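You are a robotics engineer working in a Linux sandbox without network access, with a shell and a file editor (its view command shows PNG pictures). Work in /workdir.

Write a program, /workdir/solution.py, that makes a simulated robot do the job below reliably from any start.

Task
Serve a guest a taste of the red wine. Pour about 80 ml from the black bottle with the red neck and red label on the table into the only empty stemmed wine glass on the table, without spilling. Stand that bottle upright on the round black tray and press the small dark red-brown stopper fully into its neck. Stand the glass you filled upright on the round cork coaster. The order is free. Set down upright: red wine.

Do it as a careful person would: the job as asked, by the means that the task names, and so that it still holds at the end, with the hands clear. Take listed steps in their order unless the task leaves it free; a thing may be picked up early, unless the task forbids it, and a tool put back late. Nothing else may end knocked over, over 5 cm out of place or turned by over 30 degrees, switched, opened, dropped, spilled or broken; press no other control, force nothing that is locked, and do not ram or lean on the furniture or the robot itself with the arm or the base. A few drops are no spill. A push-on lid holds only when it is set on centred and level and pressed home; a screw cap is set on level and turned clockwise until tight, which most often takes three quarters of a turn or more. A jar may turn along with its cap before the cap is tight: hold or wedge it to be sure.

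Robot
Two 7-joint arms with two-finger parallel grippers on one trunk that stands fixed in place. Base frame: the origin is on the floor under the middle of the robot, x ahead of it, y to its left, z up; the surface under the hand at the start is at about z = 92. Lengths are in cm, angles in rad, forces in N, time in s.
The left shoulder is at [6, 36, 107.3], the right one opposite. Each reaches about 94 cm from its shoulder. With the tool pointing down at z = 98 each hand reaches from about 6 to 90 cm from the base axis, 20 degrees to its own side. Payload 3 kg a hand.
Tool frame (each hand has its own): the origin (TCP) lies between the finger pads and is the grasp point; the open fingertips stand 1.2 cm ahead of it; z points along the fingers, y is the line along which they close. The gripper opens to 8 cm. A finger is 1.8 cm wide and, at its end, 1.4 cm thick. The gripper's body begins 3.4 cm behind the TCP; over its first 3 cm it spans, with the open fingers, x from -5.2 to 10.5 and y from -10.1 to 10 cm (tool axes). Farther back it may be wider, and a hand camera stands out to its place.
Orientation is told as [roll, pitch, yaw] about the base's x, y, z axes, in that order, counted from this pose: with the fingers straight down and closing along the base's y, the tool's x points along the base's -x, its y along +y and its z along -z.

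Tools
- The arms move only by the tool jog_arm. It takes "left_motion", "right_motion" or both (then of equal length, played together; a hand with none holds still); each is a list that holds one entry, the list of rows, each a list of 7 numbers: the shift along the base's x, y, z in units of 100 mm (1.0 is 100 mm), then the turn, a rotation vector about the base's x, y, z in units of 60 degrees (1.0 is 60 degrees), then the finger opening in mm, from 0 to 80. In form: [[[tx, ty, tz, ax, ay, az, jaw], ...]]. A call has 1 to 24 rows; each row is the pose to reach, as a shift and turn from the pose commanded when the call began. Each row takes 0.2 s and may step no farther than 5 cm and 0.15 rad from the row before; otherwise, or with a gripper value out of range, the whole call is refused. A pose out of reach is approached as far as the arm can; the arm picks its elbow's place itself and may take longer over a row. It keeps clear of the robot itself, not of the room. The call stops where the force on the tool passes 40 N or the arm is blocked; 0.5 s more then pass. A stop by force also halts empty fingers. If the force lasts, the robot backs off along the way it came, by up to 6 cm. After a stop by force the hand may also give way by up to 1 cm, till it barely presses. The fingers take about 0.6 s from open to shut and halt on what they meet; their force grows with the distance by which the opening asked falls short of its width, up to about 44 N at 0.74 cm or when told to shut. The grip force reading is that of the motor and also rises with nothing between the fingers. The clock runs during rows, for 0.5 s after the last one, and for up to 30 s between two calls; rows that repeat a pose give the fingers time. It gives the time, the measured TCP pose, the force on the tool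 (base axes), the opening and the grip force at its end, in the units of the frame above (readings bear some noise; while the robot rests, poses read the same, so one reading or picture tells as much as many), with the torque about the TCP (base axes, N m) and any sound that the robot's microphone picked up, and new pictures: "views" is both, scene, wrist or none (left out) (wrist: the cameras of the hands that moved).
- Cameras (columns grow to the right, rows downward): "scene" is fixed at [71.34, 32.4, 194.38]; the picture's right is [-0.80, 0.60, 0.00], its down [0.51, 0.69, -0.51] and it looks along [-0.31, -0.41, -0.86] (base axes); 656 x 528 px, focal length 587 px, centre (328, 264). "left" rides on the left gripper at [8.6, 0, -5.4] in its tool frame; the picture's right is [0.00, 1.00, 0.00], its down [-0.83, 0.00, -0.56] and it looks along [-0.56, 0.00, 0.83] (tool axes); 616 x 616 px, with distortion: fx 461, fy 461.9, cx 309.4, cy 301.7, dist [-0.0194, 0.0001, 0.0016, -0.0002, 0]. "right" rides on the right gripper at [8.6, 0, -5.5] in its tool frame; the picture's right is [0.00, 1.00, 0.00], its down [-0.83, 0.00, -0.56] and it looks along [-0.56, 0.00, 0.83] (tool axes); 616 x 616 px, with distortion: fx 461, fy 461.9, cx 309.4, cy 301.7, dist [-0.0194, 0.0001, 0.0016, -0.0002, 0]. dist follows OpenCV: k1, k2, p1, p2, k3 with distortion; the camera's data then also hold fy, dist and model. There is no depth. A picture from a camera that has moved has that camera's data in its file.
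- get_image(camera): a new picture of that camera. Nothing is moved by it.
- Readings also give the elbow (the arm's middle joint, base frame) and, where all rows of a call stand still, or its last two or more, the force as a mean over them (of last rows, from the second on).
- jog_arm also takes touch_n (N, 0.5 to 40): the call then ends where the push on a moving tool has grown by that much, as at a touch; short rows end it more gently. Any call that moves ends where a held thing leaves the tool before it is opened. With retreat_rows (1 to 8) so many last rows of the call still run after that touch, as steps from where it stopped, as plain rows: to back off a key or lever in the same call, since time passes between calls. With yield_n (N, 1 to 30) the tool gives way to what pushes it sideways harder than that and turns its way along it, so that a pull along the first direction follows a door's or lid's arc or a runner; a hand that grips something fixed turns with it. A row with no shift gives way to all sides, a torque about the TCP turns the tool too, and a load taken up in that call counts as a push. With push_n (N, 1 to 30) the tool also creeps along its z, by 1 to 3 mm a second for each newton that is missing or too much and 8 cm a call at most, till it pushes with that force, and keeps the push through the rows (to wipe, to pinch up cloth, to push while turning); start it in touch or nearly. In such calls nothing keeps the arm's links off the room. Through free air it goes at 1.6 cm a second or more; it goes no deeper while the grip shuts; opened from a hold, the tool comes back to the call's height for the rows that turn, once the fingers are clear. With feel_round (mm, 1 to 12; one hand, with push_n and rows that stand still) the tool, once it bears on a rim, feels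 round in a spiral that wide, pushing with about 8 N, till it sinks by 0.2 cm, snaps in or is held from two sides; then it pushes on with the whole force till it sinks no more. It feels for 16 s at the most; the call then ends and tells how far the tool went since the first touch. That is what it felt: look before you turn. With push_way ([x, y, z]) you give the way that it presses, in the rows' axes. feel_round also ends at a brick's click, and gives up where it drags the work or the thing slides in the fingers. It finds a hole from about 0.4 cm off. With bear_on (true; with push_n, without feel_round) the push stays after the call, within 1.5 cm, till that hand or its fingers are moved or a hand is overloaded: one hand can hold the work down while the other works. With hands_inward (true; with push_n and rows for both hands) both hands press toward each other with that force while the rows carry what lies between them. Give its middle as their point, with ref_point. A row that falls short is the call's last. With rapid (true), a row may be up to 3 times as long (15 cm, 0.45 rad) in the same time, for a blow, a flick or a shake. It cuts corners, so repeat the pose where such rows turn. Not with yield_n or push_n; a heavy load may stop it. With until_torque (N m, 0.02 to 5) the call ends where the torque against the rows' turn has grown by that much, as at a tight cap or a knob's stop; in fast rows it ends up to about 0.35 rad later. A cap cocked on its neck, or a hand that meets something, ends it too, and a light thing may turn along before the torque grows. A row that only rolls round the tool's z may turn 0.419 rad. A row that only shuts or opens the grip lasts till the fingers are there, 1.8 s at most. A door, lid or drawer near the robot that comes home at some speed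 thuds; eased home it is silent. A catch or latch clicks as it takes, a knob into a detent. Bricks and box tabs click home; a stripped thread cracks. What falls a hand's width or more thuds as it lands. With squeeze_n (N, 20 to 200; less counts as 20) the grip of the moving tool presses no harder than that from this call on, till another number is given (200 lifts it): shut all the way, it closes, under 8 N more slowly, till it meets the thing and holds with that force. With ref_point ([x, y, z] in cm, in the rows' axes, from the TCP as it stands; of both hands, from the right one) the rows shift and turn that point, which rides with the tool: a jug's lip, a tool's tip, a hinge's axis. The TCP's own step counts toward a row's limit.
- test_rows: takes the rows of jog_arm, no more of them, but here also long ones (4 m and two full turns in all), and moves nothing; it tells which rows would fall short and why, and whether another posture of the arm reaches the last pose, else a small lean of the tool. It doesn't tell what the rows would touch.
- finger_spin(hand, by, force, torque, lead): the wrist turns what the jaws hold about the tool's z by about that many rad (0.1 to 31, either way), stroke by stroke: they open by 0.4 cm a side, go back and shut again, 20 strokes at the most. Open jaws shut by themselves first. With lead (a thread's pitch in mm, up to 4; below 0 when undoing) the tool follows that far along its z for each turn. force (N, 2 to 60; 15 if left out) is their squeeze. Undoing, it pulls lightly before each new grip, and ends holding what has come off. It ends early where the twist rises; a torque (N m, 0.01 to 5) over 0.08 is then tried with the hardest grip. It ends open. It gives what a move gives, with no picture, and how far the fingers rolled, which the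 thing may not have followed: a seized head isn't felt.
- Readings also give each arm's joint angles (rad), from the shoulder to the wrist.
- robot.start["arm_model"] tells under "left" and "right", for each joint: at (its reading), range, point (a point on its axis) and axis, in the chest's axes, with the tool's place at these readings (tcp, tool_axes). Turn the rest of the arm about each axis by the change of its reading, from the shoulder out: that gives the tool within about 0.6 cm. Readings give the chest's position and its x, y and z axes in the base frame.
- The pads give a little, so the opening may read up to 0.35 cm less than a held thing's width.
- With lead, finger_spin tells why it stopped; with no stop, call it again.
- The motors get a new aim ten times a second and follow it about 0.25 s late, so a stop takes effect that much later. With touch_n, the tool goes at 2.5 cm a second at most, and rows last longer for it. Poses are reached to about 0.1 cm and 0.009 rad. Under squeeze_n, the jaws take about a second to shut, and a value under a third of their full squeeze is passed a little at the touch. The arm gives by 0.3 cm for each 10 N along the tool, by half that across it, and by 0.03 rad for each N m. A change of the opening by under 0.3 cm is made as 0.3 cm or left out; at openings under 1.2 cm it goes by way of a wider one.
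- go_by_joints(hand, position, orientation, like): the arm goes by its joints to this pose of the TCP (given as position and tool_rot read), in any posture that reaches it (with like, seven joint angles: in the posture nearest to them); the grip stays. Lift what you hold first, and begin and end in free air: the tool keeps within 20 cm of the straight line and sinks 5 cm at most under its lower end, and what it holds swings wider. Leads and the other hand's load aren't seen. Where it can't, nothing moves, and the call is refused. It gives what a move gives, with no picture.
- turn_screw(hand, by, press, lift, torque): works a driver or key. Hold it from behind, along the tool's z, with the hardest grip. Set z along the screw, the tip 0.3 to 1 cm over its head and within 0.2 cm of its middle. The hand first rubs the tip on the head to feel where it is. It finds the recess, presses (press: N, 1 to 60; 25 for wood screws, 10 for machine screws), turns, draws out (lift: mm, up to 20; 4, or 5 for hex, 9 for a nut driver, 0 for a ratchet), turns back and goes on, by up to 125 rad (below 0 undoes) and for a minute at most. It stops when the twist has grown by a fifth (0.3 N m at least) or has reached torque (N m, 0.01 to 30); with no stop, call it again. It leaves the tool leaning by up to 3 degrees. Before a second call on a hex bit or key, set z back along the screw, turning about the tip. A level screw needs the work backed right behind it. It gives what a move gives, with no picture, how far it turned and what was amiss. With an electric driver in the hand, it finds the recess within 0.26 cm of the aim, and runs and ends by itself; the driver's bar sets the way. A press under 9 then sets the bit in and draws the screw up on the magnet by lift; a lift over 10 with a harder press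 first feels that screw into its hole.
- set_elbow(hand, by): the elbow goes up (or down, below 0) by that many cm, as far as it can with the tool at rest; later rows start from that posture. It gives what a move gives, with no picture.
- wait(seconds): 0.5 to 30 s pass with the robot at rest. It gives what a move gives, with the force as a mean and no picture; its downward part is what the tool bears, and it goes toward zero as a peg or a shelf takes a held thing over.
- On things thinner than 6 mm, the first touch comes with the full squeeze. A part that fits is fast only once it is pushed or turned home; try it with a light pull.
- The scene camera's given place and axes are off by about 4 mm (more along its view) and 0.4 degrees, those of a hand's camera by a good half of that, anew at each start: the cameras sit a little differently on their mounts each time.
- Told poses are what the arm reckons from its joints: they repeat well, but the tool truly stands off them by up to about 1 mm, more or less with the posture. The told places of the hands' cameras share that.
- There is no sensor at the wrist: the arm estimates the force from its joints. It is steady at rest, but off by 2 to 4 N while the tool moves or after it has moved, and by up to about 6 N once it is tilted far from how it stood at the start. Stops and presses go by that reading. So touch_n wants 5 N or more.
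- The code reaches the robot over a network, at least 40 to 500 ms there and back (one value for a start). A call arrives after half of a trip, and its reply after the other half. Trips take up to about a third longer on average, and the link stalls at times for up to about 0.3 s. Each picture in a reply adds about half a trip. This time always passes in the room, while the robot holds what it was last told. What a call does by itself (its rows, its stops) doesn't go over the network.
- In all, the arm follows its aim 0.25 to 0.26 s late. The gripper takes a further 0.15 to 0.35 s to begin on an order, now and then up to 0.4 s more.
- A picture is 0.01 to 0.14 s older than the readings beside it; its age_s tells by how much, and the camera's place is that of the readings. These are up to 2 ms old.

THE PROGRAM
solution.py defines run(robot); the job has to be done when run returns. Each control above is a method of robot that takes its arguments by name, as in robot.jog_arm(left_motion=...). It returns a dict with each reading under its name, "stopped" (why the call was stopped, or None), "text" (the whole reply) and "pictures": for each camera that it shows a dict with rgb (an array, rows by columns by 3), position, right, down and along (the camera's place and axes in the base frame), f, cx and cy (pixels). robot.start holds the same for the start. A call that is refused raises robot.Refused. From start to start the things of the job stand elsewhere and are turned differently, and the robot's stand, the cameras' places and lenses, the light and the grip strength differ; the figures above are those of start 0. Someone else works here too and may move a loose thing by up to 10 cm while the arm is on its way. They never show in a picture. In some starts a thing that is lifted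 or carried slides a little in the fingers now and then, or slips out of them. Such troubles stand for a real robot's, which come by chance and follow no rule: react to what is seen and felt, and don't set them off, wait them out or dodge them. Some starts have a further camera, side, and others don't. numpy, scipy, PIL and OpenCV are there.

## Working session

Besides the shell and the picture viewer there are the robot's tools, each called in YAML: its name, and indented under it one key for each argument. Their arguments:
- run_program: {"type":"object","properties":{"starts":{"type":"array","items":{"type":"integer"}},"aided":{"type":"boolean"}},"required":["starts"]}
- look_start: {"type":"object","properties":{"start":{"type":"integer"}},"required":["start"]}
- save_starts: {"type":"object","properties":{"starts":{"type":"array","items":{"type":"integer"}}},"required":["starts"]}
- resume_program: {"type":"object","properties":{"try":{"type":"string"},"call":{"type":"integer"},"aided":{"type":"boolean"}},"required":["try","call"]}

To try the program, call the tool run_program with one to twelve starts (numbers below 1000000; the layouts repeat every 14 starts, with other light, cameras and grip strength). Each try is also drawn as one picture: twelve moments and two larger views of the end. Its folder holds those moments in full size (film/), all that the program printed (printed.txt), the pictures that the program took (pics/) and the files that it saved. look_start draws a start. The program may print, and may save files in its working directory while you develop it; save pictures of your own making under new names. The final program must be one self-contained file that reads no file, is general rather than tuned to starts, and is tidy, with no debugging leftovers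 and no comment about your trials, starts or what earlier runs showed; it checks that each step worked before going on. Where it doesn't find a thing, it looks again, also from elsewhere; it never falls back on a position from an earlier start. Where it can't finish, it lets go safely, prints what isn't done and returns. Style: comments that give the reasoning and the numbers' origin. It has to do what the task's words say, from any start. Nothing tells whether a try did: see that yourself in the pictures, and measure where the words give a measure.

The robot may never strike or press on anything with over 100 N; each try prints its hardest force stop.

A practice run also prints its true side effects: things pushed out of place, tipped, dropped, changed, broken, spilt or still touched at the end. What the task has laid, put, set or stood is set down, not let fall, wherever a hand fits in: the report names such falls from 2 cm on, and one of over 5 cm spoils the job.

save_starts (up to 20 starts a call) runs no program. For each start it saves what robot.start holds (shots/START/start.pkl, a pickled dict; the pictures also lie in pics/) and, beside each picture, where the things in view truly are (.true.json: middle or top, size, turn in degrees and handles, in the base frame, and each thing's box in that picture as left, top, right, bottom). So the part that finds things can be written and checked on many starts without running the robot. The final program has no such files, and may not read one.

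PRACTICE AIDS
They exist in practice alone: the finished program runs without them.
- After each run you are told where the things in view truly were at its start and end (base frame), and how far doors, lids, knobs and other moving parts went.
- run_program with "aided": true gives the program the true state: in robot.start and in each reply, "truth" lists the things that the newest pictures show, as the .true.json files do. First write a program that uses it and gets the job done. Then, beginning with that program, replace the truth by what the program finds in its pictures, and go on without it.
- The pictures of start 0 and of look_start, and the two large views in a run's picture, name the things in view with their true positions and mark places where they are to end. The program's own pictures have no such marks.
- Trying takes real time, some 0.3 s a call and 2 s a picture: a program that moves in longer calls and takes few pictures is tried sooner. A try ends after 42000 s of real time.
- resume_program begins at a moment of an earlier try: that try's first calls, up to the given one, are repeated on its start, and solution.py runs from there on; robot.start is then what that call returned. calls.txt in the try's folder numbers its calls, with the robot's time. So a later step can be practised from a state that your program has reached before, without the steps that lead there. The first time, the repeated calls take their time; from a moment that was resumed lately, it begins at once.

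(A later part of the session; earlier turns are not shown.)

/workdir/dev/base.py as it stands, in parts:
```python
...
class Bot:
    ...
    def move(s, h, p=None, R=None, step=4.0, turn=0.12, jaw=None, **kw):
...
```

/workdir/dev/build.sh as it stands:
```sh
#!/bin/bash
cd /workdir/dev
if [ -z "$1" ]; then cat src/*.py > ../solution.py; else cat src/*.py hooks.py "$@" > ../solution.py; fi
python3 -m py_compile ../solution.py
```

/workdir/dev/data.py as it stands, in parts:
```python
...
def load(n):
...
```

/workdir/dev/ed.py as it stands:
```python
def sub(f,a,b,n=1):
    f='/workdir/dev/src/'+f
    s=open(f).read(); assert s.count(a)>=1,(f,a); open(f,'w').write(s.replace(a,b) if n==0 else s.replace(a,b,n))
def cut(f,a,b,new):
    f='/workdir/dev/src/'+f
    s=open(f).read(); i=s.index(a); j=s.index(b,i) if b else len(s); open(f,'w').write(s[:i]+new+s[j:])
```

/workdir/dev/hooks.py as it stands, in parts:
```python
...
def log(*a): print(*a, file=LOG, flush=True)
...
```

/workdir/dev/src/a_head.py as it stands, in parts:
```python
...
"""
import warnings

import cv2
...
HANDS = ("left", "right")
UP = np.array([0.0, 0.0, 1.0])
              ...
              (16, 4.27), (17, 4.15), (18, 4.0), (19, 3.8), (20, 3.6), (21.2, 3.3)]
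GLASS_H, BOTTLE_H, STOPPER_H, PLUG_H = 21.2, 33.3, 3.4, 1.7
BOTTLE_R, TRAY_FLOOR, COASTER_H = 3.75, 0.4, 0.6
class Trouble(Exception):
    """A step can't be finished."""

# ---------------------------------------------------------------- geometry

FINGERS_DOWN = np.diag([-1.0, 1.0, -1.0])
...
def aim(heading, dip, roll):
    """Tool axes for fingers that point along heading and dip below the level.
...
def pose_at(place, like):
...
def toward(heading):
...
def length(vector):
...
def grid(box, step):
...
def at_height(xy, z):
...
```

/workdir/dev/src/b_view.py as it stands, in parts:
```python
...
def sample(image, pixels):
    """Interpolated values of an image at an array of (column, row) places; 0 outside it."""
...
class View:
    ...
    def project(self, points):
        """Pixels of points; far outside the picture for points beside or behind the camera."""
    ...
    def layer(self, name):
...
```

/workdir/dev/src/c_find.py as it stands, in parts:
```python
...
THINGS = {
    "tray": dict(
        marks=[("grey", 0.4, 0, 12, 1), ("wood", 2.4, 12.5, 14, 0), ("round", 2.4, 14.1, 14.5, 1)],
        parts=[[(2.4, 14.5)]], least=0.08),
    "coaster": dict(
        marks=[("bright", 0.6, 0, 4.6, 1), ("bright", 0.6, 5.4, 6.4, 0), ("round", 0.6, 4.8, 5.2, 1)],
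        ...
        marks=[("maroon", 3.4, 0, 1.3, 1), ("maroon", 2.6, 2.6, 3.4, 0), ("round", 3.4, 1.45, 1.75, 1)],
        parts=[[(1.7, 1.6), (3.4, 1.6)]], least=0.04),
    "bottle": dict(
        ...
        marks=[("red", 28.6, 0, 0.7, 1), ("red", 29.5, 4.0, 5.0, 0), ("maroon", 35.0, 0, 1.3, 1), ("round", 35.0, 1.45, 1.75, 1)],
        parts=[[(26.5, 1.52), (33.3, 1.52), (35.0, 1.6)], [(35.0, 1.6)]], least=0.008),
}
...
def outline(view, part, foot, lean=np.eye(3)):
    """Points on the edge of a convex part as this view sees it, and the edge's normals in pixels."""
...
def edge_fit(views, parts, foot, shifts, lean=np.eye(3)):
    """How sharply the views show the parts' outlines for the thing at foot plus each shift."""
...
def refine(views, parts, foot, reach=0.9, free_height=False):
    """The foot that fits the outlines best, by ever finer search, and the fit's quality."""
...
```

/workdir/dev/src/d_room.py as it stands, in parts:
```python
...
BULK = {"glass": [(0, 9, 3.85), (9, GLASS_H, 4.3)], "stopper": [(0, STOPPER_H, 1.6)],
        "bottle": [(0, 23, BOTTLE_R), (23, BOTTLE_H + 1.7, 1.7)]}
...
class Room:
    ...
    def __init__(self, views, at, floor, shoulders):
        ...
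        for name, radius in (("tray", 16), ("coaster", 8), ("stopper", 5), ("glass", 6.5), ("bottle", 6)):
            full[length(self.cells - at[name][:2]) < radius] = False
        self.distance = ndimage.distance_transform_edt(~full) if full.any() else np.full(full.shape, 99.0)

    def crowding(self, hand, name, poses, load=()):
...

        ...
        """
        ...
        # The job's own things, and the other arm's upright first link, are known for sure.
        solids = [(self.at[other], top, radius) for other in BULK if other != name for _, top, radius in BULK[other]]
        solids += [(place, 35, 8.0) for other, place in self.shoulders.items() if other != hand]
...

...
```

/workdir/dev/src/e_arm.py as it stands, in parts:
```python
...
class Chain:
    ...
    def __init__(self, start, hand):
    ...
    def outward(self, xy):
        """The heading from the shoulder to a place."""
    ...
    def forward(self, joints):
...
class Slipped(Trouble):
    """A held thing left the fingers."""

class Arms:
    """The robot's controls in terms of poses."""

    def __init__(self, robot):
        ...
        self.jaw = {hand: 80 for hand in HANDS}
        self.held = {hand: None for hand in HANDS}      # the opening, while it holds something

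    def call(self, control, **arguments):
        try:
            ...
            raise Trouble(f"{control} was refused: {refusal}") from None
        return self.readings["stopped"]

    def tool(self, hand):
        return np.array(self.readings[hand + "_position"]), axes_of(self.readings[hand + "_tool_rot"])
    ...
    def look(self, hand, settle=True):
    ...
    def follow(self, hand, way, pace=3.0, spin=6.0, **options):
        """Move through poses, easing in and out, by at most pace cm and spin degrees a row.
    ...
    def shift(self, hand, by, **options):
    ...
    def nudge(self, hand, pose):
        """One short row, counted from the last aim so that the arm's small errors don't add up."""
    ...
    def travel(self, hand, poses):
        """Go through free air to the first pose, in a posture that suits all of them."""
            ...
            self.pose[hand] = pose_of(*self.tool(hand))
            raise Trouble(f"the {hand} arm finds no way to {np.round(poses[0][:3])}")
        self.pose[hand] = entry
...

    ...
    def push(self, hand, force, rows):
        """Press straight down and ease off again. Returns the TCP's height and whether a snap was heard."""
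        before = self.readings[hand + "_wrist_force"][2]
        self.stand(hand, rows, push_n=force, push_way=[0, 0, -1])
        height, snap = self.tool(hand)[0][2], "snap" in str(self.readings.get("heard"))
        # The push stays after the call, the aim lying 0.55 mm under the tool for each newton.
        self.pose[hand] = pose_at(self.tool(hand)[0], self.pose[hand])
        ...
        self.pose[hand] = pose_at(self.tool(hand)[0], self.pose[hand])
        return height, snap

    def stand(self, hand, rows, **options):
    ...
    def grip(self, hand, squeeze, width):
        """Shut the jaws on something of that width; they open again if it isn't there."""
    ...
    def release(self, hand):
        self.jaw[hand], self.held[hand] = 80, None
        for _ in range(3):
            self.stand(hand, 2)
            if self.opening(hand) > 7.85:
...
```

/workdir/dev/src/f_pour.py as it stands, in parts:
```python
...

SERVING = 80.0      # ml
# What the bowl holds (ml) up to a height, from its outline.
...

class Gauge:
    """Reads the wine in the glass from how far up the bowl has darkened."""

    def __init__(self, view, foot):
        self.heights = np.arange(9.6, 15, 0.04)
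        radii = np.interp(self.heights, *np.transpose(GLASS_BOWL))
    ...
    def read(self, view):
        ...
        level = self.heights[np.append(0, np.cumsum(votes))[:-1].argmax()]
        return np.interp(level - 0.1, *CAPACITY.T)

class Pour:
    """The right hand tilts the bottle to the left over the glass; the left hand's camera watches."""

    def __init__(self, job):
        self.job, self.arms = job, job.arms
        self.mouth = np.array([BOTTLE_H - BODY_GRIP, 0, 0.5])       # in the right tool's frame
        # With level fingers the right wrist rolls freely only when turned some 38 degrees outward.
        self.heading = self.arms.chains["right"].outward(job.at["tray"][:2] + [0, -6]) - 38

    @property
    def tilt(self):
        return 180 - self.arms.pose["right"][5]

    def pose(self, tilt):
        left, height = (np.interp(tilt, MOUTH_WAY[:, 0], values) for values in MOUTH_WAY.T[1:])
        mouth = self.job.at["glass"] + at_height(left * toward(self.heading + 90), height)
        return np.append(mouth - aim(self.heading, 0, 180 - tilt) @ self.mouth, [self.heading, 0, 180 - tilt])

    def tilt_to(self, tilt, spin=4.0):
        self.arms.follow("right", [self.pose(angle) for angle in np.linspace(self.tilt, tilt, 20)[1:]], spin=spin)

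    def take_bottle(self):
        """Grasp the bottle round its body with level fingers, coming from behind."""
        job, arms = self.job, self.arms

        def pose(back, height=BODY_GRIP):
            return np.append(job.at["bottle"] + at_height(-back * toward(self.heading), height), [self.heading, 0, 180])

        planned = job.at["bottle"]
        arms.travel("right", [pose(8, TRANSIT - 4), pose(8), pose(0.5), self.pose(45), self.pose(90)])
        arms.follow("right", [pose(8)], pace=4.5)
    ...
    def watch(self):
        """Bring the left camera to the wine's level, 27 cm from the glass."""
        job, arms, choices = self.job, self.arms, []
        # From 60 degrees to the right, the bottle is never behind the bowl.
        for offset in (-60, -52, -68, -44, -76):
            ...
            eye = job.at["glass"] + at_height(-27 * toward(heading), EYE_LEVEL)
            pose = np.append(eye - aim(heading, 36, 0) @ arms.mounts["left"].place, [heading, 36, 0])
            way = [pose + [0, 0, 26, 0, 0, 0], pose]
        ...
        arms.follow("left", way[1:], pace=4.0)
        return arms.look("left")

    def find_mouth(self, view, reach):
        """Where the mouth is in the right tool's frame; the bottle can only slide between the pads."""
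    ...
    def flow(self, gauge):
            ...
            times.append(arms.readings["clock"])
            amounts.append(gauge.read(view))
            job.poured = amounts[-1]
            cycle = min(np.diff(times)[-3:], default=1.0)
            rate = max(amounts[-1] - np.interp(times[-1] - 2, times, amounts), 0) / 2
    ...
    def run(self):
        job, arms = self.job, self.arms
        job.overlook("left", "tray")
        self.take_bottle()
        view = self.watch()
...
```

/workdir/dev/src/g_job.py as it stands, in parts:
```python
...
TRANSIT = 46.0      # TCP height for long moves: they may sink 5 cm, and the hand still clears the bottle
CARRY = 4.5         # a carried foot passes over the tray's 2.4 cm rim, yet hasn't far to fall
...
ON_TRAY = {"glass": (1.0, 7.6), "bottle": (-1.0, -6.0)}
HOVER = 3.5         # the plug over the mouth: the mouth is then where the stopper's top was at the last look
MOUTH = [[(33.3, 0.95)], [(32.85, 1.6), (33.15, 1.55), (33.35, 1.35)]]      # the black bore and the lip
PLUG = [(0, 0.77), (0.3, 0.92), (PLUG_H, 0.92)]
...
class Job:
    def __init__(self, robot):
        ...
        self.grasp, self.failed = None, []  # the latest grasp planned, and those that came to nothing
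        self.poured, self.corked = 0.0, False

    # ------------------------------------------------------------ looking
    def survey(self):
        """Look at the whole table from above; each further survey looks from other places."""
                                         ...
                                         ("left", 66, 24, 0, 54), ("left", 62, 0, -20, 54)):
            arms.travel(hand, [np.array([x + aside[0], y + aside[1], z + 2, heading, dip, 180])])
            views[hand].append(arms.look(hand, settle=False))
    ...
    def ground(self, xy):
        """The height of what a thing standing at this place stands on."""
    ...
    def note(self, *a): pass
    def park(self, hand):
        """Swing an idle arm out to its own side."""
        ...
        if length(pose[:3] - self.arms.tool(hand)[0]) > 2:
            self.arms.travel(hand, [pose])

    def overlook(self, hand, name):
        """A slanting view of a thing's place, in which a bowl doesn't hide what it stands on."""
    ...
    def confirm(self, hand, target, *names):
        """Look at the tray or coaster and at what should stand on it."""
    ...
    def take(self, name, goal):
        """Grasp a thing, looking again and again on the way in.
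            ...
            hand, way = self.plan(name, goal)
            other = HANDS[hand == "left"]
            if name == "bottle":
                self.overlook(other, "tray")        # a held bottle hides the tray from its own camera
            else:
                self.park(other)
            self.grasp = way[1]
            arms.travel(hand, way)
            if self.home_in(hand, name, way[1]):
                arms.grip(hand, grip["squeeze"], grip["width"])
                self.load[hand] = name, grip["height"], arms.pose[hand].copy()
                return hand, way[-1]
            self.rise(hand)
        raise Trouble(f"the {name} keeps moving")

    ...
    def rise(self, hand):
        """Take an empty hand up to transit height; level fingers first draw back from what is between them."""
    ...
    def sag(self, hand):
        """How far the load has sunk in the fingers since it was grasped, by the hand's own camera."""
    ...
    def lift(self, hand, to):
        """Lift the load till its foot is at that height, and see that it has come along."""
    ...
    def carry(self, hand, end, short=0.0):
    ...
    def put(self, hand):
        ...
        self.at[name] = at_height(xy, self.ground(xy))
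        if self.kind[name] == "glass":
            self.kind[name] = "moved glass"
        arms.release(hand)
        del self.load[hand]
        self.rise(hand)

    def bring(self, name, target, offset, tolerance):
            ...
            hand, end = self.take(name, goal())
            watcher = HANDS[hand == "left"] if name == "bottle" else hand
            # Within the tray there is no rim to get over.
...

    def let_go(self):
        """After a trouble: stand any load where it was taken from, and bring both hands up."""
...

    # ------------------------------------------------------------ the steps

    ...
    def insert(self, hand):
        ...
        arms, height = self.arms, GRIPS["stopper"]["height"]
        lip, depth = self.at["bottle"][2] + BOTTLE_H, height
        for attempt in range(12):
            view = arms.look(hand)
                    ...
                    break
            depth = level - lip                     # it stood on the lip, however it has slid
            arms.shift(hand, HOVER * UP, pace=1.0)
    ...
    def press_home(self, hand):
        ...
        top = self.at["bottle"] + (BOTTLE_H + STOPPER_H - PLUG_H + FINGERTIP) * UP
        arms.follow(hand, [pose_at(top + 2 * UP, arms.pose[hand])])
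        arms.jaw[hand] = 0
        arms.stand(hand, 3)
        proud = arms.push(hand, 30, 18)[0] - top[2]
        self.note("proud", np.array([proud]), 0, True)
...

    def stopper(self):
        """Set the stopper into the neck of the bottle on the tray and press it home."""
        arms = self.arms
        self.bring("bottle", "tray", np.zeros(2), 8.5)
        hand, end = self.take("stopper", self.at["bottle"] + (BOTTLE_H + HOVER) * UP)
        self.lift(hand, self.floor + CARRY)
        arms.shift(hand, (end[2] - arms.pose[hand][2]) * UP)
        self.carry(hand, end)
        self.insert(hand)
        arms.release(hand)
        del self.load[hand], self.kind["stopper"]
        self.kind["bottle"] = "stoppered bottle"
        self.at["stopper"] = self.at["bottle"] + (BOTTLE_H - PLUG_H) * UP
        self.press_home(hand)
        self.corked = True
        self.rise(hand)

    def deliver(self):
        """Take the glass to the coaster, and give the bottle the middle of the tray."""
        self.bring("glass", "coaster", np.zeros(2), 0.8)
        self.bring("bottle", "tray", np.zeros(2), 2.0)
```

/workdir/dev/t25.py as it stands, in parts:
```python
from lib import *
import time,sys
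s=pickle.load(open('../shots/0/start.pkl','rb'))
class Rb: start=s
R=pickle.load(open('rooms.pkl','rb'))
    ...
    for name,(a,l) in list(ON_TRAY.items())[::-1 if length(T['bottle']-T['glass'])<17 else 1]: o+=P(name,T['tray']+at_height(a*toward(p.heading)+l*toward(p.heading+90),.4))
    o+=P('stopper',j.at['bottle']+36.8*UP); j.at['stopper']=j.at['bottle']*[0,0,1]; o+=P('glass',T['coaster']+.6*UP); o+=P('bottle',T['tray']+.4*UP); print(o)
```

View /workdir/dev/o.png

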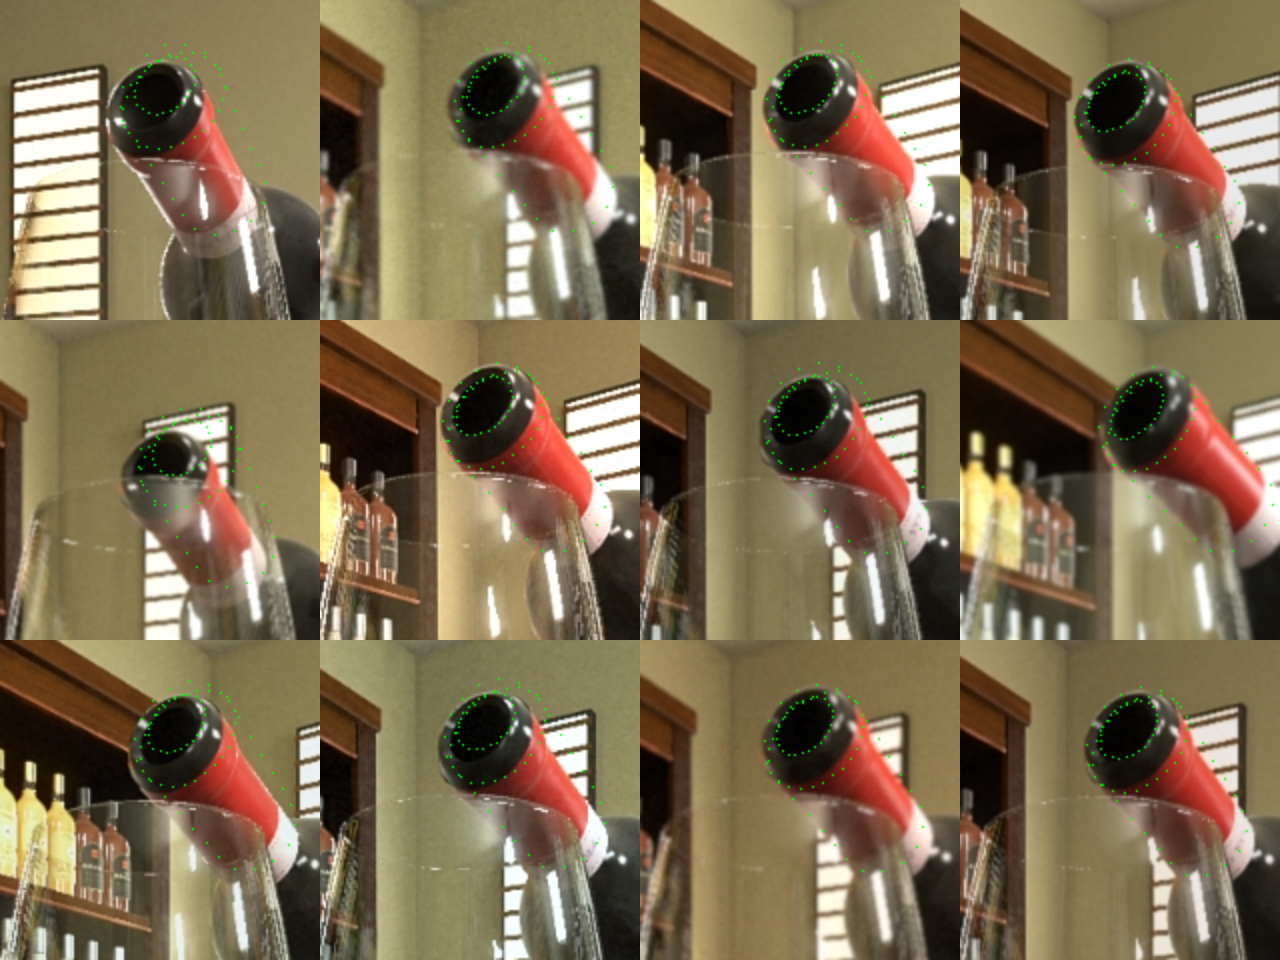

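```bash
cd /workdir/dev; cp -r src src_017; cat > e1.py <<'E'
from ed import *
# ---- stopper model
sub('a_head.py','''GLASS_H, BOTTLE_H,''','''STOPPER_HEAD = [(1.7, 1.52), (3.2, 1.65), (3.4, 1.4)]
GLASS_H, BOTTLE_H,''')
sub('a_head.py','import warnings\n','import time\nimport warnings\n')
sub('c_find.py','''parts=[[(1.7, 1.6), (3.4, 1.6)]], least=0.04''','''parts=[STOPPER_HEAD, STOPPER_HEAD[2:]], least=0.04''')
sub('c_find.py','''parts=[[(26.5, 1.52), (33.3, 1.52), (35.0, 1.6)], [(35.0, 1.6)]]''','''parts=[[(26.5, 1.52), (34.8, 1.65), (35.0, 1.4)], [(35.0, 1.4)]]''')
sub('d_room.py','''            full[length(self.cells - at[name][:2]) < radius] = False''','''            if name in at:
                full[length(self.cells - at[name][:2]) < radius] = False''')
sub('d_room.py','''solids = [(self.at[other], top, radius) for other in BULK if other != name for _, top, radius in BULK[other]]''',
'''solids = [(foot, top, radius) for other, foot in self.at.items() if other != name
                  for _, top, radius in BULK.get(other, [])]''')
# ---- arms
sub('e_arm.py','''class Arms:
''','''class NoWay(Trouble):
    """The robot refuses a long move."""


class Arms:
''')
sub('e_arm.py','''the opening, while it holds something
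''','''the opening, while it holds something
        self.snaps = 0                                  # heard so far
''')
sub('e_arm.py','''        return self.readings["stopped"]

    def tool''','''        self.snaps += "snap" in str(self.readings.get("heard"))
        return self.readings["stopped"]

    def tool''')
sub('e_arm.py','''raise Trouble(f"the {hand} arm finds no way''','''raise NoWay(f"the {hand} arm finds no way''')
sub('e_arm.py','''Returns the TCP's height and whether a snap was heard.''','''Returns the TCP's height under the push.''')
sub('e_arm.py','''        height, snap = self.tool(hand)[0][2], "snap" in str(self.readings.get("heard"))
''','''        height = self.tool(hand)[0][2]
''')
sub('e_arm.py','''        return height, snap
''','''        return height
''')
# ---- pour
cut('f_pour.py','SERVING = 80.0','class Gauge','''SERVING, SHORTFALL = 80.0, 6.0      # ml; a glass that lacks more than that is topped up
# What the bowl holds (ml) up to a height, from its outline.
CAPACITY = np.array([(9.5, 0), (10, 6), (11, 29), (12, 64.5), (13, 109), (14, 159), (15, 212)])
# The mouth's way: tilt, how far ahead and left of the glass's axis, and height. It comes in
# over the rim before any wine can run, and stays a little short because the stream arcs
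# forward. All along, the neck clears the glass by 1 cm and the foot the tray's rim by 3.
MOUTH_WAY = np.array([(0, -2, -13.6, 37.6), (30, -1, -6, 36), (55, 0, -0.8, 28), (70, 0, -0.6, 25.4), (90, 0, -0.6, 24.2)])
BODY_GRIP = 12.6    # about the filled bottle's centre of mass; the palm then clears the tray's rim
DRY_TILT = 75.0     # even a full bottle keeps its wine up to about 80 degrees
EYE_LEVEL = 12.9    # just over the wine's surface, which then shows as a line
NECK = [[(27.2, 1.52), (BOTTLE_H, 1.52)], [(BOTTLE_H, 0.95)]]       # from the red foil up, and the bore


''')
cut('f_pour.py','''    def __init__(self, job):''','''    def take_bottle''','''    def __init__(self, job):
        self.job, self.arms = job, job.arms
        self.slid = 0.0         # how far the bottle has sunk between the pads
        # With level fingers the right wrist rolls freely only when turned some 38 degrees outward.
        self.heading = self.arms.chains["right"].outward(job.at["tray"][:2] + [0, -6]) - 38

    @property
    def tilt(self):
        return 180 - self.arms.pose["right"][5]

    @property
    def mouth(self):
        """The mouth in the right tool's frame; the pads grip 5 mm short of the bottle's axis."""
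        return np.array([BOTTLE_H - BODY_GRIP - self.slid, 0, 0.5])

    def pose(self, tilt):
        ahead, left, height = (np.interp(tilt, MOUTH_WAY[:, 0], values) for values in MOUTH_WAY.T[1:])
        mouth = self.job.at["glass"] + at_height(ahead * toward(self.heading) + left * toward(self.heading + 90), height)
        return np.append(mouth - aim(self.heading, 0, 180 - tilt) @ self.mouth, [self.heading, 0, 180 - tilt])

    def tilt_to(self, tilt, spin=4.0):
        way = [self.pose(angle) for angle in np.linspace(self.tilt, tilt, 20)[1:]]
        self.arms.follow("right", way, pace=spin / 2, spin=spin)

''')
sub('f_pour.py','''        arms.travel("right", [pose(8, TRANSIT''','''        job.overlook("left", "tray")
        job.go("right", [pose(8, TRANSIT''')
sub('f_pour.py','''pose = np.append(eye - aim(heading, 36, 0) @ arms.mounts["left"].place, [heading, 36, 0])''','''pose = np.append(eye - aim(heading, 32, 0) @ arms.mounts["left"].place, [heading, 32, 0])''')
sub('f_pour.py','''        """Bring the left camera to the wine's level, 27 cm from the glass."""''','''        """Bring the left camera to the wine's level, 27 cm from the glass; at a dip of 32 it looks level."""''')
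sub('f_pour.py','''the bottle is never behind the bowl.''','''the dark bottle is never behind the wine.''')
cut('f_pour.py','''        return arms.look("left")

    def find_mouth''',None,'''
    def check(self):
        """Look whether the glass is in its place and the bottle has slid. Returns the view and the glass's foot in it."""
        job, view = self.job, self.arms.look("left")
        foot, fit = refine([view], THINGS["glass"]["parts"], job.at["glass"], 0.8, free_height=True)
        job.note("glass", foot, fit, True)
        if fit < 0.2:
            raise Trouble("the glass isn't where it was stood")
        place, axes = self.arms.tool("right")
        base = place + axes @ self.mouth - BOTTLE_H * axes[:, 0]
        # Sideways, the search allows for the hand's give under the load and for the camera's error.
        slides, aside = np.arange(-0.6, 5.5, 0.1), grid((-0.45, 0.5, -0.6, 0.65), 0.15).reshape(-1, 1, 2)
        shifts = (aside @ axes[:, 1:].T - slides[:, None] * axes[:, 0]).reshape(-1, 3)
        foil = base + np.linspace(27.8, 31.8, 9)[:, None] * axes[:, 0]
        red = sample(view.layer("red"), view.project(foil + shifts[:, None])).mean(1)
        score = red * edge_fit([view], NECK, base, shifts, axes[:, [1, 2, 0]])
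        slide = slides[score.argmax() % len(slides)]
        job.note("slide", np.append(slide, shifts[score.argmax()] @ axes), score.max(), True)
        if score.max() < 0.05:
            raise Trouble("the bottle's neck isn't where the hand should hold it")
        # The tilted neck points at the camera, so small slides can't be told from noise.
        if slide > 0.7:
            self.slid += slide
            job.load["right"] = "bottle", BODY_GRIP + self.slid, job.load["right"][2]
        return view, foot

    def flow(self, gauge):
        """Tilt on by the gauge's readings, till the wine on its way will make up the serving."""
        arms, job, times, amounts = self.arms, self.job, [], []
        while self.tilt < 98:               # steeper, it would glug and splash; by then it has run dry
            view = arms.look("left", settle=False)
            times.append(arms.readings["clock"])
            amounts.append(max(gauge.read(view), job.poured))
            cycle = min(np.diff(times)[-3:], default=1.0)
            rate = max(amounts[-1] - np.interp(times[-1] - 2.5, times, amounts), 0) / 2.5
            job.note("flow", np.array([times[-1], self.tilt, amounts[-1], rate, cycle]), 0, True)
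            # Wine goes on coming for 1 s and 1.5 network trips; a cycle takes 0.75 s and 2.5 trips.
            spare = (SERVING - amounts[-1]) / max(rate, 0.5) - (0.55 + 0.6 * cycle)
            if spare < cycle:
                time.sleep(max(spare, 0))
                return
            # Each degree sets some 45 ml free, and each degree past the brim adds some 4 ml/s.
            wanted = np.clip((SERVING - amounts[-1]) / 4, 3, 8) if amounts[-1] > 2 else 12
            step = np.clip(cycle * (0.05 * (wanted - rate) + rate / 45), -0.7, 0.9)
            arms.nudge("right", self.pose(self.tilt + step))
        job.dry = True

    def fill(self):
        """Pour, let the wine come to rest and read it; top it up if it falls short."""
        job, resume = self.job, DRY_TILT
        self.tilt_to(DRY_TILT)
        self.check()
        self.tilt_to(DRY_TILT)
        gauge = Gauge(*self.check())
        while not job.served:
            self.tilt_to(resume)
            try:
                self.flow(gauge)
                resume = self.tilt - 2
                self.tilt_to(DRY_TILT, spin=8.0)
            finally:
                self.arms.call("wait", seconds=2)
                job.poured = max(gauge.read(self.arms.look("left")), job.poured)
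                job.note("poured", np.array([job.poured]), 0, True)
                if job.poured > 25:
                    job.kind["glass"] = "filled glass"

    def run(self):
        job, arms = self.job, self.arms
        self.take_bottle()
        self.watch()
        arms.follow("right", [self.pose(0)], pace=1.0)
        self.check()
        if self.slid > 3:                   # so far off its middle, the bottle would pry the jaws open
            raise Slipped(f"the bottle slid {self.slid:.1f} cm through the fingers")
        try:
            self.fill()
        finally:
            if arms.held["right"] is not None:
                self.tilt_to(0)
        self.check()
        job.put("right")
        job.rise("left")
        job.confirm("left", "tray", "glass", "bottle")
''')
# ---- job
sub('g_job.py','''        self.poured, self.corked = 0.0, False
''','''        self.poured, self.dry, self.corked = 0.0, False, False

    @property
    def served(self):
        return self.poured > SERVING - SHORTFALL or self.dry

    def off(self, name, target):
        """How far a thing stands from the middle of the tray or coaster."""
        return length(self.at[name][:2] - self.at[target][:2]) if name in self.at and target in self.at else np.inf
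''')
sub('g_job.py','''            arms.travel(hand, [np.array([x + aside[0]''','''            self.go(hand, [np.array([x + aside[0]''')
sub('g_job.py','''    def overlook(self''','''    def go(self, hand, way):
        """Travel to the start of a way; if the other arm bars the move, it is parked first."""
        try:
            self.arms.travel(hand, way)
        except NoWay:
            if other_hand(hand) in self.load:
                raise
            self.rise(other_hand(hand))
            self.park(other_hand(hand))
            self.arms.travel(hand, way)

    def overlook(self''')
sub('g_job.py','''                self.arms.travel(hand, [pose])
                return self.arms.look(hand)''','''                self.go(hand, [pose])
                return self.arms.look(hand)''')
sub('g_job.py','''            other = HANDS[hand == "left"]
            if name == "bottle":
                self.overlook(other, "tray")        # a held bottle hides the tray from its own camera
            else:
                self.park(other)
            self.grasp = way[1]
            arms.travel(hand, way)
''','''            if name == "bottle":
                self.overlook(other_hand(hand), "tray")     # a held bottle hides the tray from its own camera
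            else:
                self.park(other_hand(hand))
            self.grasp = way[1]
            self.go(hand, way)
''')
sub('g_job.py','''                self.load[hand] = name, grip["height"], arms.pose[hand].copy()
''','''                self.load[hand] = name, grip["height"], arms.pose[hand].copy()
                if self.kind[name] == "glass":
                    self.kind[name] = "moved glass"
''')
sub('g_job.py','''        if self.kind[name] == "glass":
            self.kind[name] = "moved glass"
        arms.release(hand)
        del self.load[hand]
''','''        arms.release(hand)
        del self.load[hand]
        self.grasp = None
''')
sub('g_job.py','watcher = HANDS[hand == "left"] if','watcher = other_hand(hand) if')
sub('a_head.py','''# ---------------------------------------------------------------- geometry
''','''def other_hand(hand):
    return "right" if hand == "left" else "left"


# ---------------------------------------------------------------- geometry
''')
cut('g_job.py','''    def let_go(self):''','''    # ------------------------------------------------------------ the steps''','''    def put_back(self, hand):
        """Stand the load where it was taken from."""
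        name, height, origin = self.load[hand]
        over = origin.copy()
        over[2] = max(self.floor + CARRY + height, self.arms.pose[hand][2])
        self.arms.shift(hand, (over[2] - self.arms.pose[hand][2]) * UP)
        self.carry(hand, over)
        self.arms.follow(hand, [pose_at(at_height(origin[:2], self.ground(origin[:2]) + height + 2.5), origin)])
        self.put(hand)

    def let_go(self):
        """After a trouble: free both hands and bring them up."""
        arms = self.arms
        for hand in HANDS[::-1]:
            try:
                if hand in self.load and arms.held[hand] is not None:
                    self.put_back(hand)
            except Trouble as trouble:
                print(f"While letting go, {trouble}.")
                # It isn't dropped from a height: it is sunk till it rests on whatever is there.
                if arms.held[hand] is not None:
                    arms.shift(hand, (self.floor + self.load[hand][1] - arms.pose[hand][2]) * UP, pace=0.45, touch_n=7)
            if hand in self.load:           # it will be sought where it left the hand
                xy = arms.pose[hand][:2]
                self.at[self.load.pop(hand)[0]] = at_height(xy, self.ground(xy))
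            arms.release(hand)
            self.rise(hand)

''')
sub('g_job.py','''        lip, depth = self.at["bottle"][2] + BOTTLE_H, height
''','''        lip, depth, snaps = self.at["bottle"][2] + BOTTLE_H, height, arms.snaps
''')
cut('g_job.py','''            for _ in range(3):
                level, snap''','''            depth = level - lip ''','''            # The fit takes up to 25 N, and the force is read with some 3 N of error.
            for again in range(3):
                level = arms.push(hand, 30, 14)
                sunk = height + self.sag(hand) - (level - lip)
                self.note("pushed", np.array([level - lip, sunk]), arms.snaps - snaps, True)
                # A plug that is 1 cm in stands by itself; one that has only begun is pushed on.
                if arms.snaps > snaps or sunk > 1.0 and level - lip < depth - 1.0:
                    return
                if again and sunk < 0.4:
                    break
''')
sub('g_job.py','''        arms.follow(hand, [pose_at(top + 2 * UP, arms.pose[hand])])
''','''        over = at_height(top[:2], max(top[2] + 2, arms.pose[hand][2]))
        arms.follow(hand, [pose_at(over, arms.pose[hand]), pose_at(top + 2 * UP, arms.pose[hand])])
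''')
sub('g_job.py','arms.push(hand, 30, 18)[0] - top[2]','arms.push(hand, 30, 18) - top[2]')
cut('g_job.py','''    def stopper(self):''',None,'''    def stopper(self):
        """Set the stopper into the neck of the bottle on the tray and press it home."""
        arms, hand = self.arms, "left"
        self.bring("bottle", "tray", np.zeros(2), WITHIN_TRAY)
        if "stopper" in self.at:
            hand, end = self.take("stopper", self.at["bottle"] + (BOTTLE_H + HOVER) * UP)
            self.lift(hand, self.floor + CARRY)
            arms.shift(hand, (end[2] - arms.pose[hand][2]) * UP)
            self.carry(hand, end)
            self.insert(hand)
            arms.release(hand)
            del self.load[hand], self.kind["stopper"], self.at["stopper"]
            self.kind["bottle"] = "stoppered bottle"
        else:
            self.confirm(hand, "tray", "bottle")
        self.press_home(hand)
        self.corked = True
        self.rise(hand)

    def deliver(self):
        """Take the glass to the coaster, give the bottle the middle of the tray, and see that both stay."""
        for _ in range(3):
            self.bring("glass", "coaster", np.zeros(2), ON_COASTER)
            self.bring("bottle", "tray", np.zeros(2), 2.0)
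            hand = "left" if self.at["coaster"][1] > -12 else "right"
            self.confirm(hand, "coaster", "glass")
            if self.off("glass", "coaster") < ON_COASTER:
                return
        raise Trouble("the glass doesn't stay on the coaster")

    def undone(self):
        checks = {f"pouring {SERVING:.0f} ml (the glass holds {self.poured:.0f} ml)": abs(self.poured - SERVING) < 2 * SHORTFALL,
                  "standing the bottle on the tray": self.off("bottle", "tray") < WITHIN_TRAY,
                  "pressing the stopper in": self.corked,
                  "standing the glass on the coaster": self.off("glass", "coaster") < ON_COASTER}
        return [step for step, done in checks.items() if not done]


def run(robot):
    job = Job(robot)
    # Each round begins with a fresh look at the table and goes on from what is done already.
    for _ in range(ROUNDS):
        try:
            job.survey()
            if not job.served:
                job.serve()
            if not job.corked:
                job.stopper()
            job.deliver()
            break
        except Trouble as trouble:
            print(f"Trouble: {trouble}.")
            if job.grasp is not None and not isinstance(trouble, Slipped):
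                job.failed.append(job.grasp)
        try:
            job.let_go()
        except Trouble as trouble:
            print(f"Giving up: {trouble}.")
            break
    for step in job.undone():
        print(f"Not done: {step}.")
    if not job.undone():
        print(f"Served {job.poured:.0f} ml.")
''')
sub('g_job.py','''HOVER = 3.5         # the plug over the mouth: the mouth is then where the stopper's top was at the last look
''','''WITHIN_TRAY = 8.5   # so far from the middle, the bottle's foot is still wholly on the tray's floor
ON_COASTER = 1.0    # and the glass's foot wholly on the coaster
ROUNDS = 8
HOVER = 3.5         # the plug's tip over the mouth; from there the camera sees both
''')
E
python3 e1.py
cat > z2.py <<'E'

def dry(self, gauge): self.job.note('dry', np.array([gauge.read(self.arms.look('left'))]), gauge.weight.mean(), True); self.job.dry = True
Pour.flow = dry
E
cat >> hooks.py <<'E'
for _n in ('survey', 'serve', 'stopper', 'deliver', 'let_go'):
    def _wrap(f, n):
        def g(self):
            log('STEP', n, self.arms.readings['clock'], 'wall', time.strftime('%H:%M:%S'))
            try: return f(self)
            except Trouble as t: log('TROUBLE', t); raise
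            except Exception:
                import traceback; log(traceback.format_exc()); raise
        return g
    setattr(Job, _n, _wrap(getattr(Job, _n), _n))
E
./build.sh z2.py; sed -i "s/j.at\['stopper'\]=j.at\['bottle'\]\*\[0,0,1\]/del j.at['stopper']/" t25.py; python3 t25.py
```

```text
 0 | r d15 -30>-30 q3 0.0 q5-1.3 c 0.0 0.6s | l d60   0>  0 q3 0.0 q5-0.0 c 0.0 2.9s | l d90  15> 15 q3 0.0 q5 0.0 c 0.0 2.6s | l d60 -15> 15 q3-0.1 q5 0.1 c 0.0 2.6s | r d15 -30>-30 q3-0.0 q5-1.3 c 0.0 0.5s
 1 | l d35  30> 30 q3 0.1 q5-0.7 c 0.0 2.4s | r d15 -30>-30 q3-0.0 q5-1.3 c 0.0 0.5s | l d90  15> 15 q3 0.0 q5 0.0 c 0.0 2.2s | l d60 -15> 15 q3-0.1 q5 0.1 c 0.0 2.3s | r d15 -30>-30 q3-0.0 q5-1.3 c 0.0 0.5s
 2 | l d45  15> 30 q3 0.0 q5-0.3 c 0.5 2.4s | r d15 -30>-30 q3-0.0 q5-1.3 c 0.0 0.8s | l d100  15> 15 q3-0.0 q5 0.0 c 0.0 2.8s | l d60 -15> 15 q3-0.1 q5 0.1 c 0.0 2.1s | r d15 -30>-30 q3-0.0 q5-1.3 c 0.0 0.7s
 3 | l d45  15> 30 q3 0.0 q5-0.3 c 0.0 7.8s | r d15 -30>-30 q3 0.0 q5-1.3 c 2.0 0.4s | l d100  15> 15 q3-0.0 q5 0.0 c 0.0 2.7s | l d60 -15> 30 q3-0.1 q5 0.1 c 0.0 2.7s | r d15 -30>-30 q3-0.0 q5-1.3 c 0.0 0.5s
 4 | r d60 -15>-15 q3-0.3 q5-0.1 c 0.0 14.2s | r d15 -45>-30 q3 0.1 q5-1.3 c 0.0 0.5s | l d90  15> 15 q3 0.0 q5 0.0 c 0.0 2.5s | l d60 -15> 15 q3-0.1 q5 0.1 c 0.0 2.4s | r d15 -30>-30 q3-0.0 q5-1.3 c 0.0 0.7s
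 5 | l d60  15> 15 q3 0.0 q5-0.2 c 0.0 2.7s | r d15 -45>-30 q3-0.0 q5-1.2 c 3.8 0.5s | l d100  30> 15 q3-0.0 q5 0.1 c 0.8 2.8s | l d75 -15> 15 q3-0.0 q5 0.1 c 1.2 2.9s | r d15 -30>-30 q3-0.0 q5-1.3 c 0.0 0.6s
 6 | l d60  15> 15 q3 0.0 q5-0.2 c 0.0 2.4s | r d15 -30>-30 q3-0.0 q5-1.3 c 0.0 0.6s | l d90  15> 15 q3 0.0 q5 0.0 c 0.0 2.5s | l d60 -15> 15 q3-0.1 q5 0.1 c 0.0 2.2s | r d15 -30>-30 q3-0.0 q5-1.3 c 0.0 0.5s
 7 | l d45   0> 30 q3 0.3 q5-0.2 c 0.0 8.2s | r d15 -30>-30 q3-0.0 q5-1.2 c 0.6 0.6s | l d90  15> 15 q3 0.1 q5 0.0 c 0.0 2.1s | l d45 -30> 15 q3-1.1 q5-0.2 c 0.0 2.6s | r d15 -30>-30 q3-0.0 q5-1.3 c 0.0 0.8s
 8 | l d45  15> 30 q3 0.1 q5-0.3 c 0.0 7.9s | r d15 -30>-30 q3-0.0 q5-1.3 c 0.0 0.5s | l d90  15> 15 q3 0.0 q5 0.0 c 0.0 2.5s | l d75 -15> 30 q3-0.0 q5 0.1 c 0.5 2.5s | r d15 -30>-30 q3-0.0 q5-1.3 c 0.0 0.6s
 9 | l d45  15> 30 q3 0.0 q5-0.3 c 0.3 2.2s | r d15  30> 30 q3-0.1 q5 1.2 c 0.5 1.8s | l d100  15> 15 q3-0.0 q5 0.0 c 0.0 3.1s | l d75  60> 15 q3 0.0 q5-0.2 c 1.1 1.8s | r d15 -30>-30 q3 0.0 q5-1.3 c 0.0 0.3s
10 | r d15 -30>-30 q3 0.0 q5-1.3 c 0.0 0.3s | l d60  15>  0 q3 0.0 q5-0.2 c 0.0 1.8s | l d90  15> 15 q3 0.0 q5 0.0 c 0.0 1.3s | l d60 -15> 15 q3-0.1 q5 0.1 c 0.0 1.3s | r d15 -30>-30 q3-0.0 q5-1.3 c 0.0 0.4s
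11 | l d35  15> 30 q3 0.3 q5-0.5 c 0.0 5.4s | r d15 -30>-30 q3-0.0 q5-1.3 c 0.0 0.4s | l d90  15> 15 q3 0.0 q5 0.0 c 0.0 1.0s | l d45 -30> 15 q3-0.8 q5-0.2 c 0.0 1.6s | r d15 -30>-30 q3-0.0 q5-1.3 c 0.0 0.4s
12 | l d60  15> 15 q3 0.0 q5-0.2 c 0.0 1.4s | r d15 -30>-30 q3-0.1 q5-1.3 c 0.0 0.3s | l d100  15> 15 q3-0.0 q5 0.0 c 0.0 1.5s | l d60 -15>  0 q3-0.1 q5 0.1 c 0.0 1.3s | r d15 -30>-30 q3-0.0 q5-1.3 c 0.0 0.4s
13 | r d60 -15>-15 q3-0.2 q5-0.1 c 0.0 8.1s | r d15 -45>-30 q3 0.1 q5-1.3 c 0.3 0.3s | l d90  15> 15 q3 0.0 q5 0.0 c 0.0 1.3s | l d60 -15> 15 q3-0.1 q5 0.1 c 0.0 1.4s | r d15 -30>-30 q3-0.0 q5-1.3 c 0.0 0.4s
```

```bash
cd /workdir/dev; cat > e1.py <<'E'
from ed import *
sub('f_pour.py','''    def __init__(self, view, foot):
''','''    def __init__(self, view, foot, held):
        self.held = held        # what the glass has in this first view already
''')
sub('f_pour.py','return np.interp(level - 0.1, *CAPACITY.T)','return max(np.interp(level - 0.1, *CAPACITY.T), self.held)')
sub('f_pour.py','''            amounts.append(max(gauge.read(view), job.poured))
''','''            amounts.append(gauge.read(view))
            job.poured = amounts[-1]
''')
cut('f_pour.py','''        gauge = Gauge(*self.check())''','''    def run(self)''','''        gauge = Gauge(*self.check(), job.poured)
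        while not job.served:
            self.tilt_to(resume)
            self.flow(gauge)
            resume = self.tilt - 2
            self.tilt_to(DRY_TILT, spin=8.0)
            self.arms.call("wait", seconds=2)
            job.poured = gauge.read(self.arms.look("left"))
            job.note("poured", np.array([job.poured]), 0, True)

''')
sub('f_pour.py','''        finally:
            if arms.held''','''        finally:
            if job.poured > 10:
                job.kind["glass"] = "filled glass"
            if arms.held''')
sub('f_pour.py','np.arange(-0.6, 5.5, 0.1)','np.arange(-1.5, 5.5, 0.1)')
sub('f_pour.py','''        if slide > 0.7:
            self.slid += slide''','''        if abs(slide) > 0.7:
            self.slid = max(self.slid + slide, 0.0)''')
E
python3 e1.py; ./build.sh z2.py
```

```text
(no output)
```

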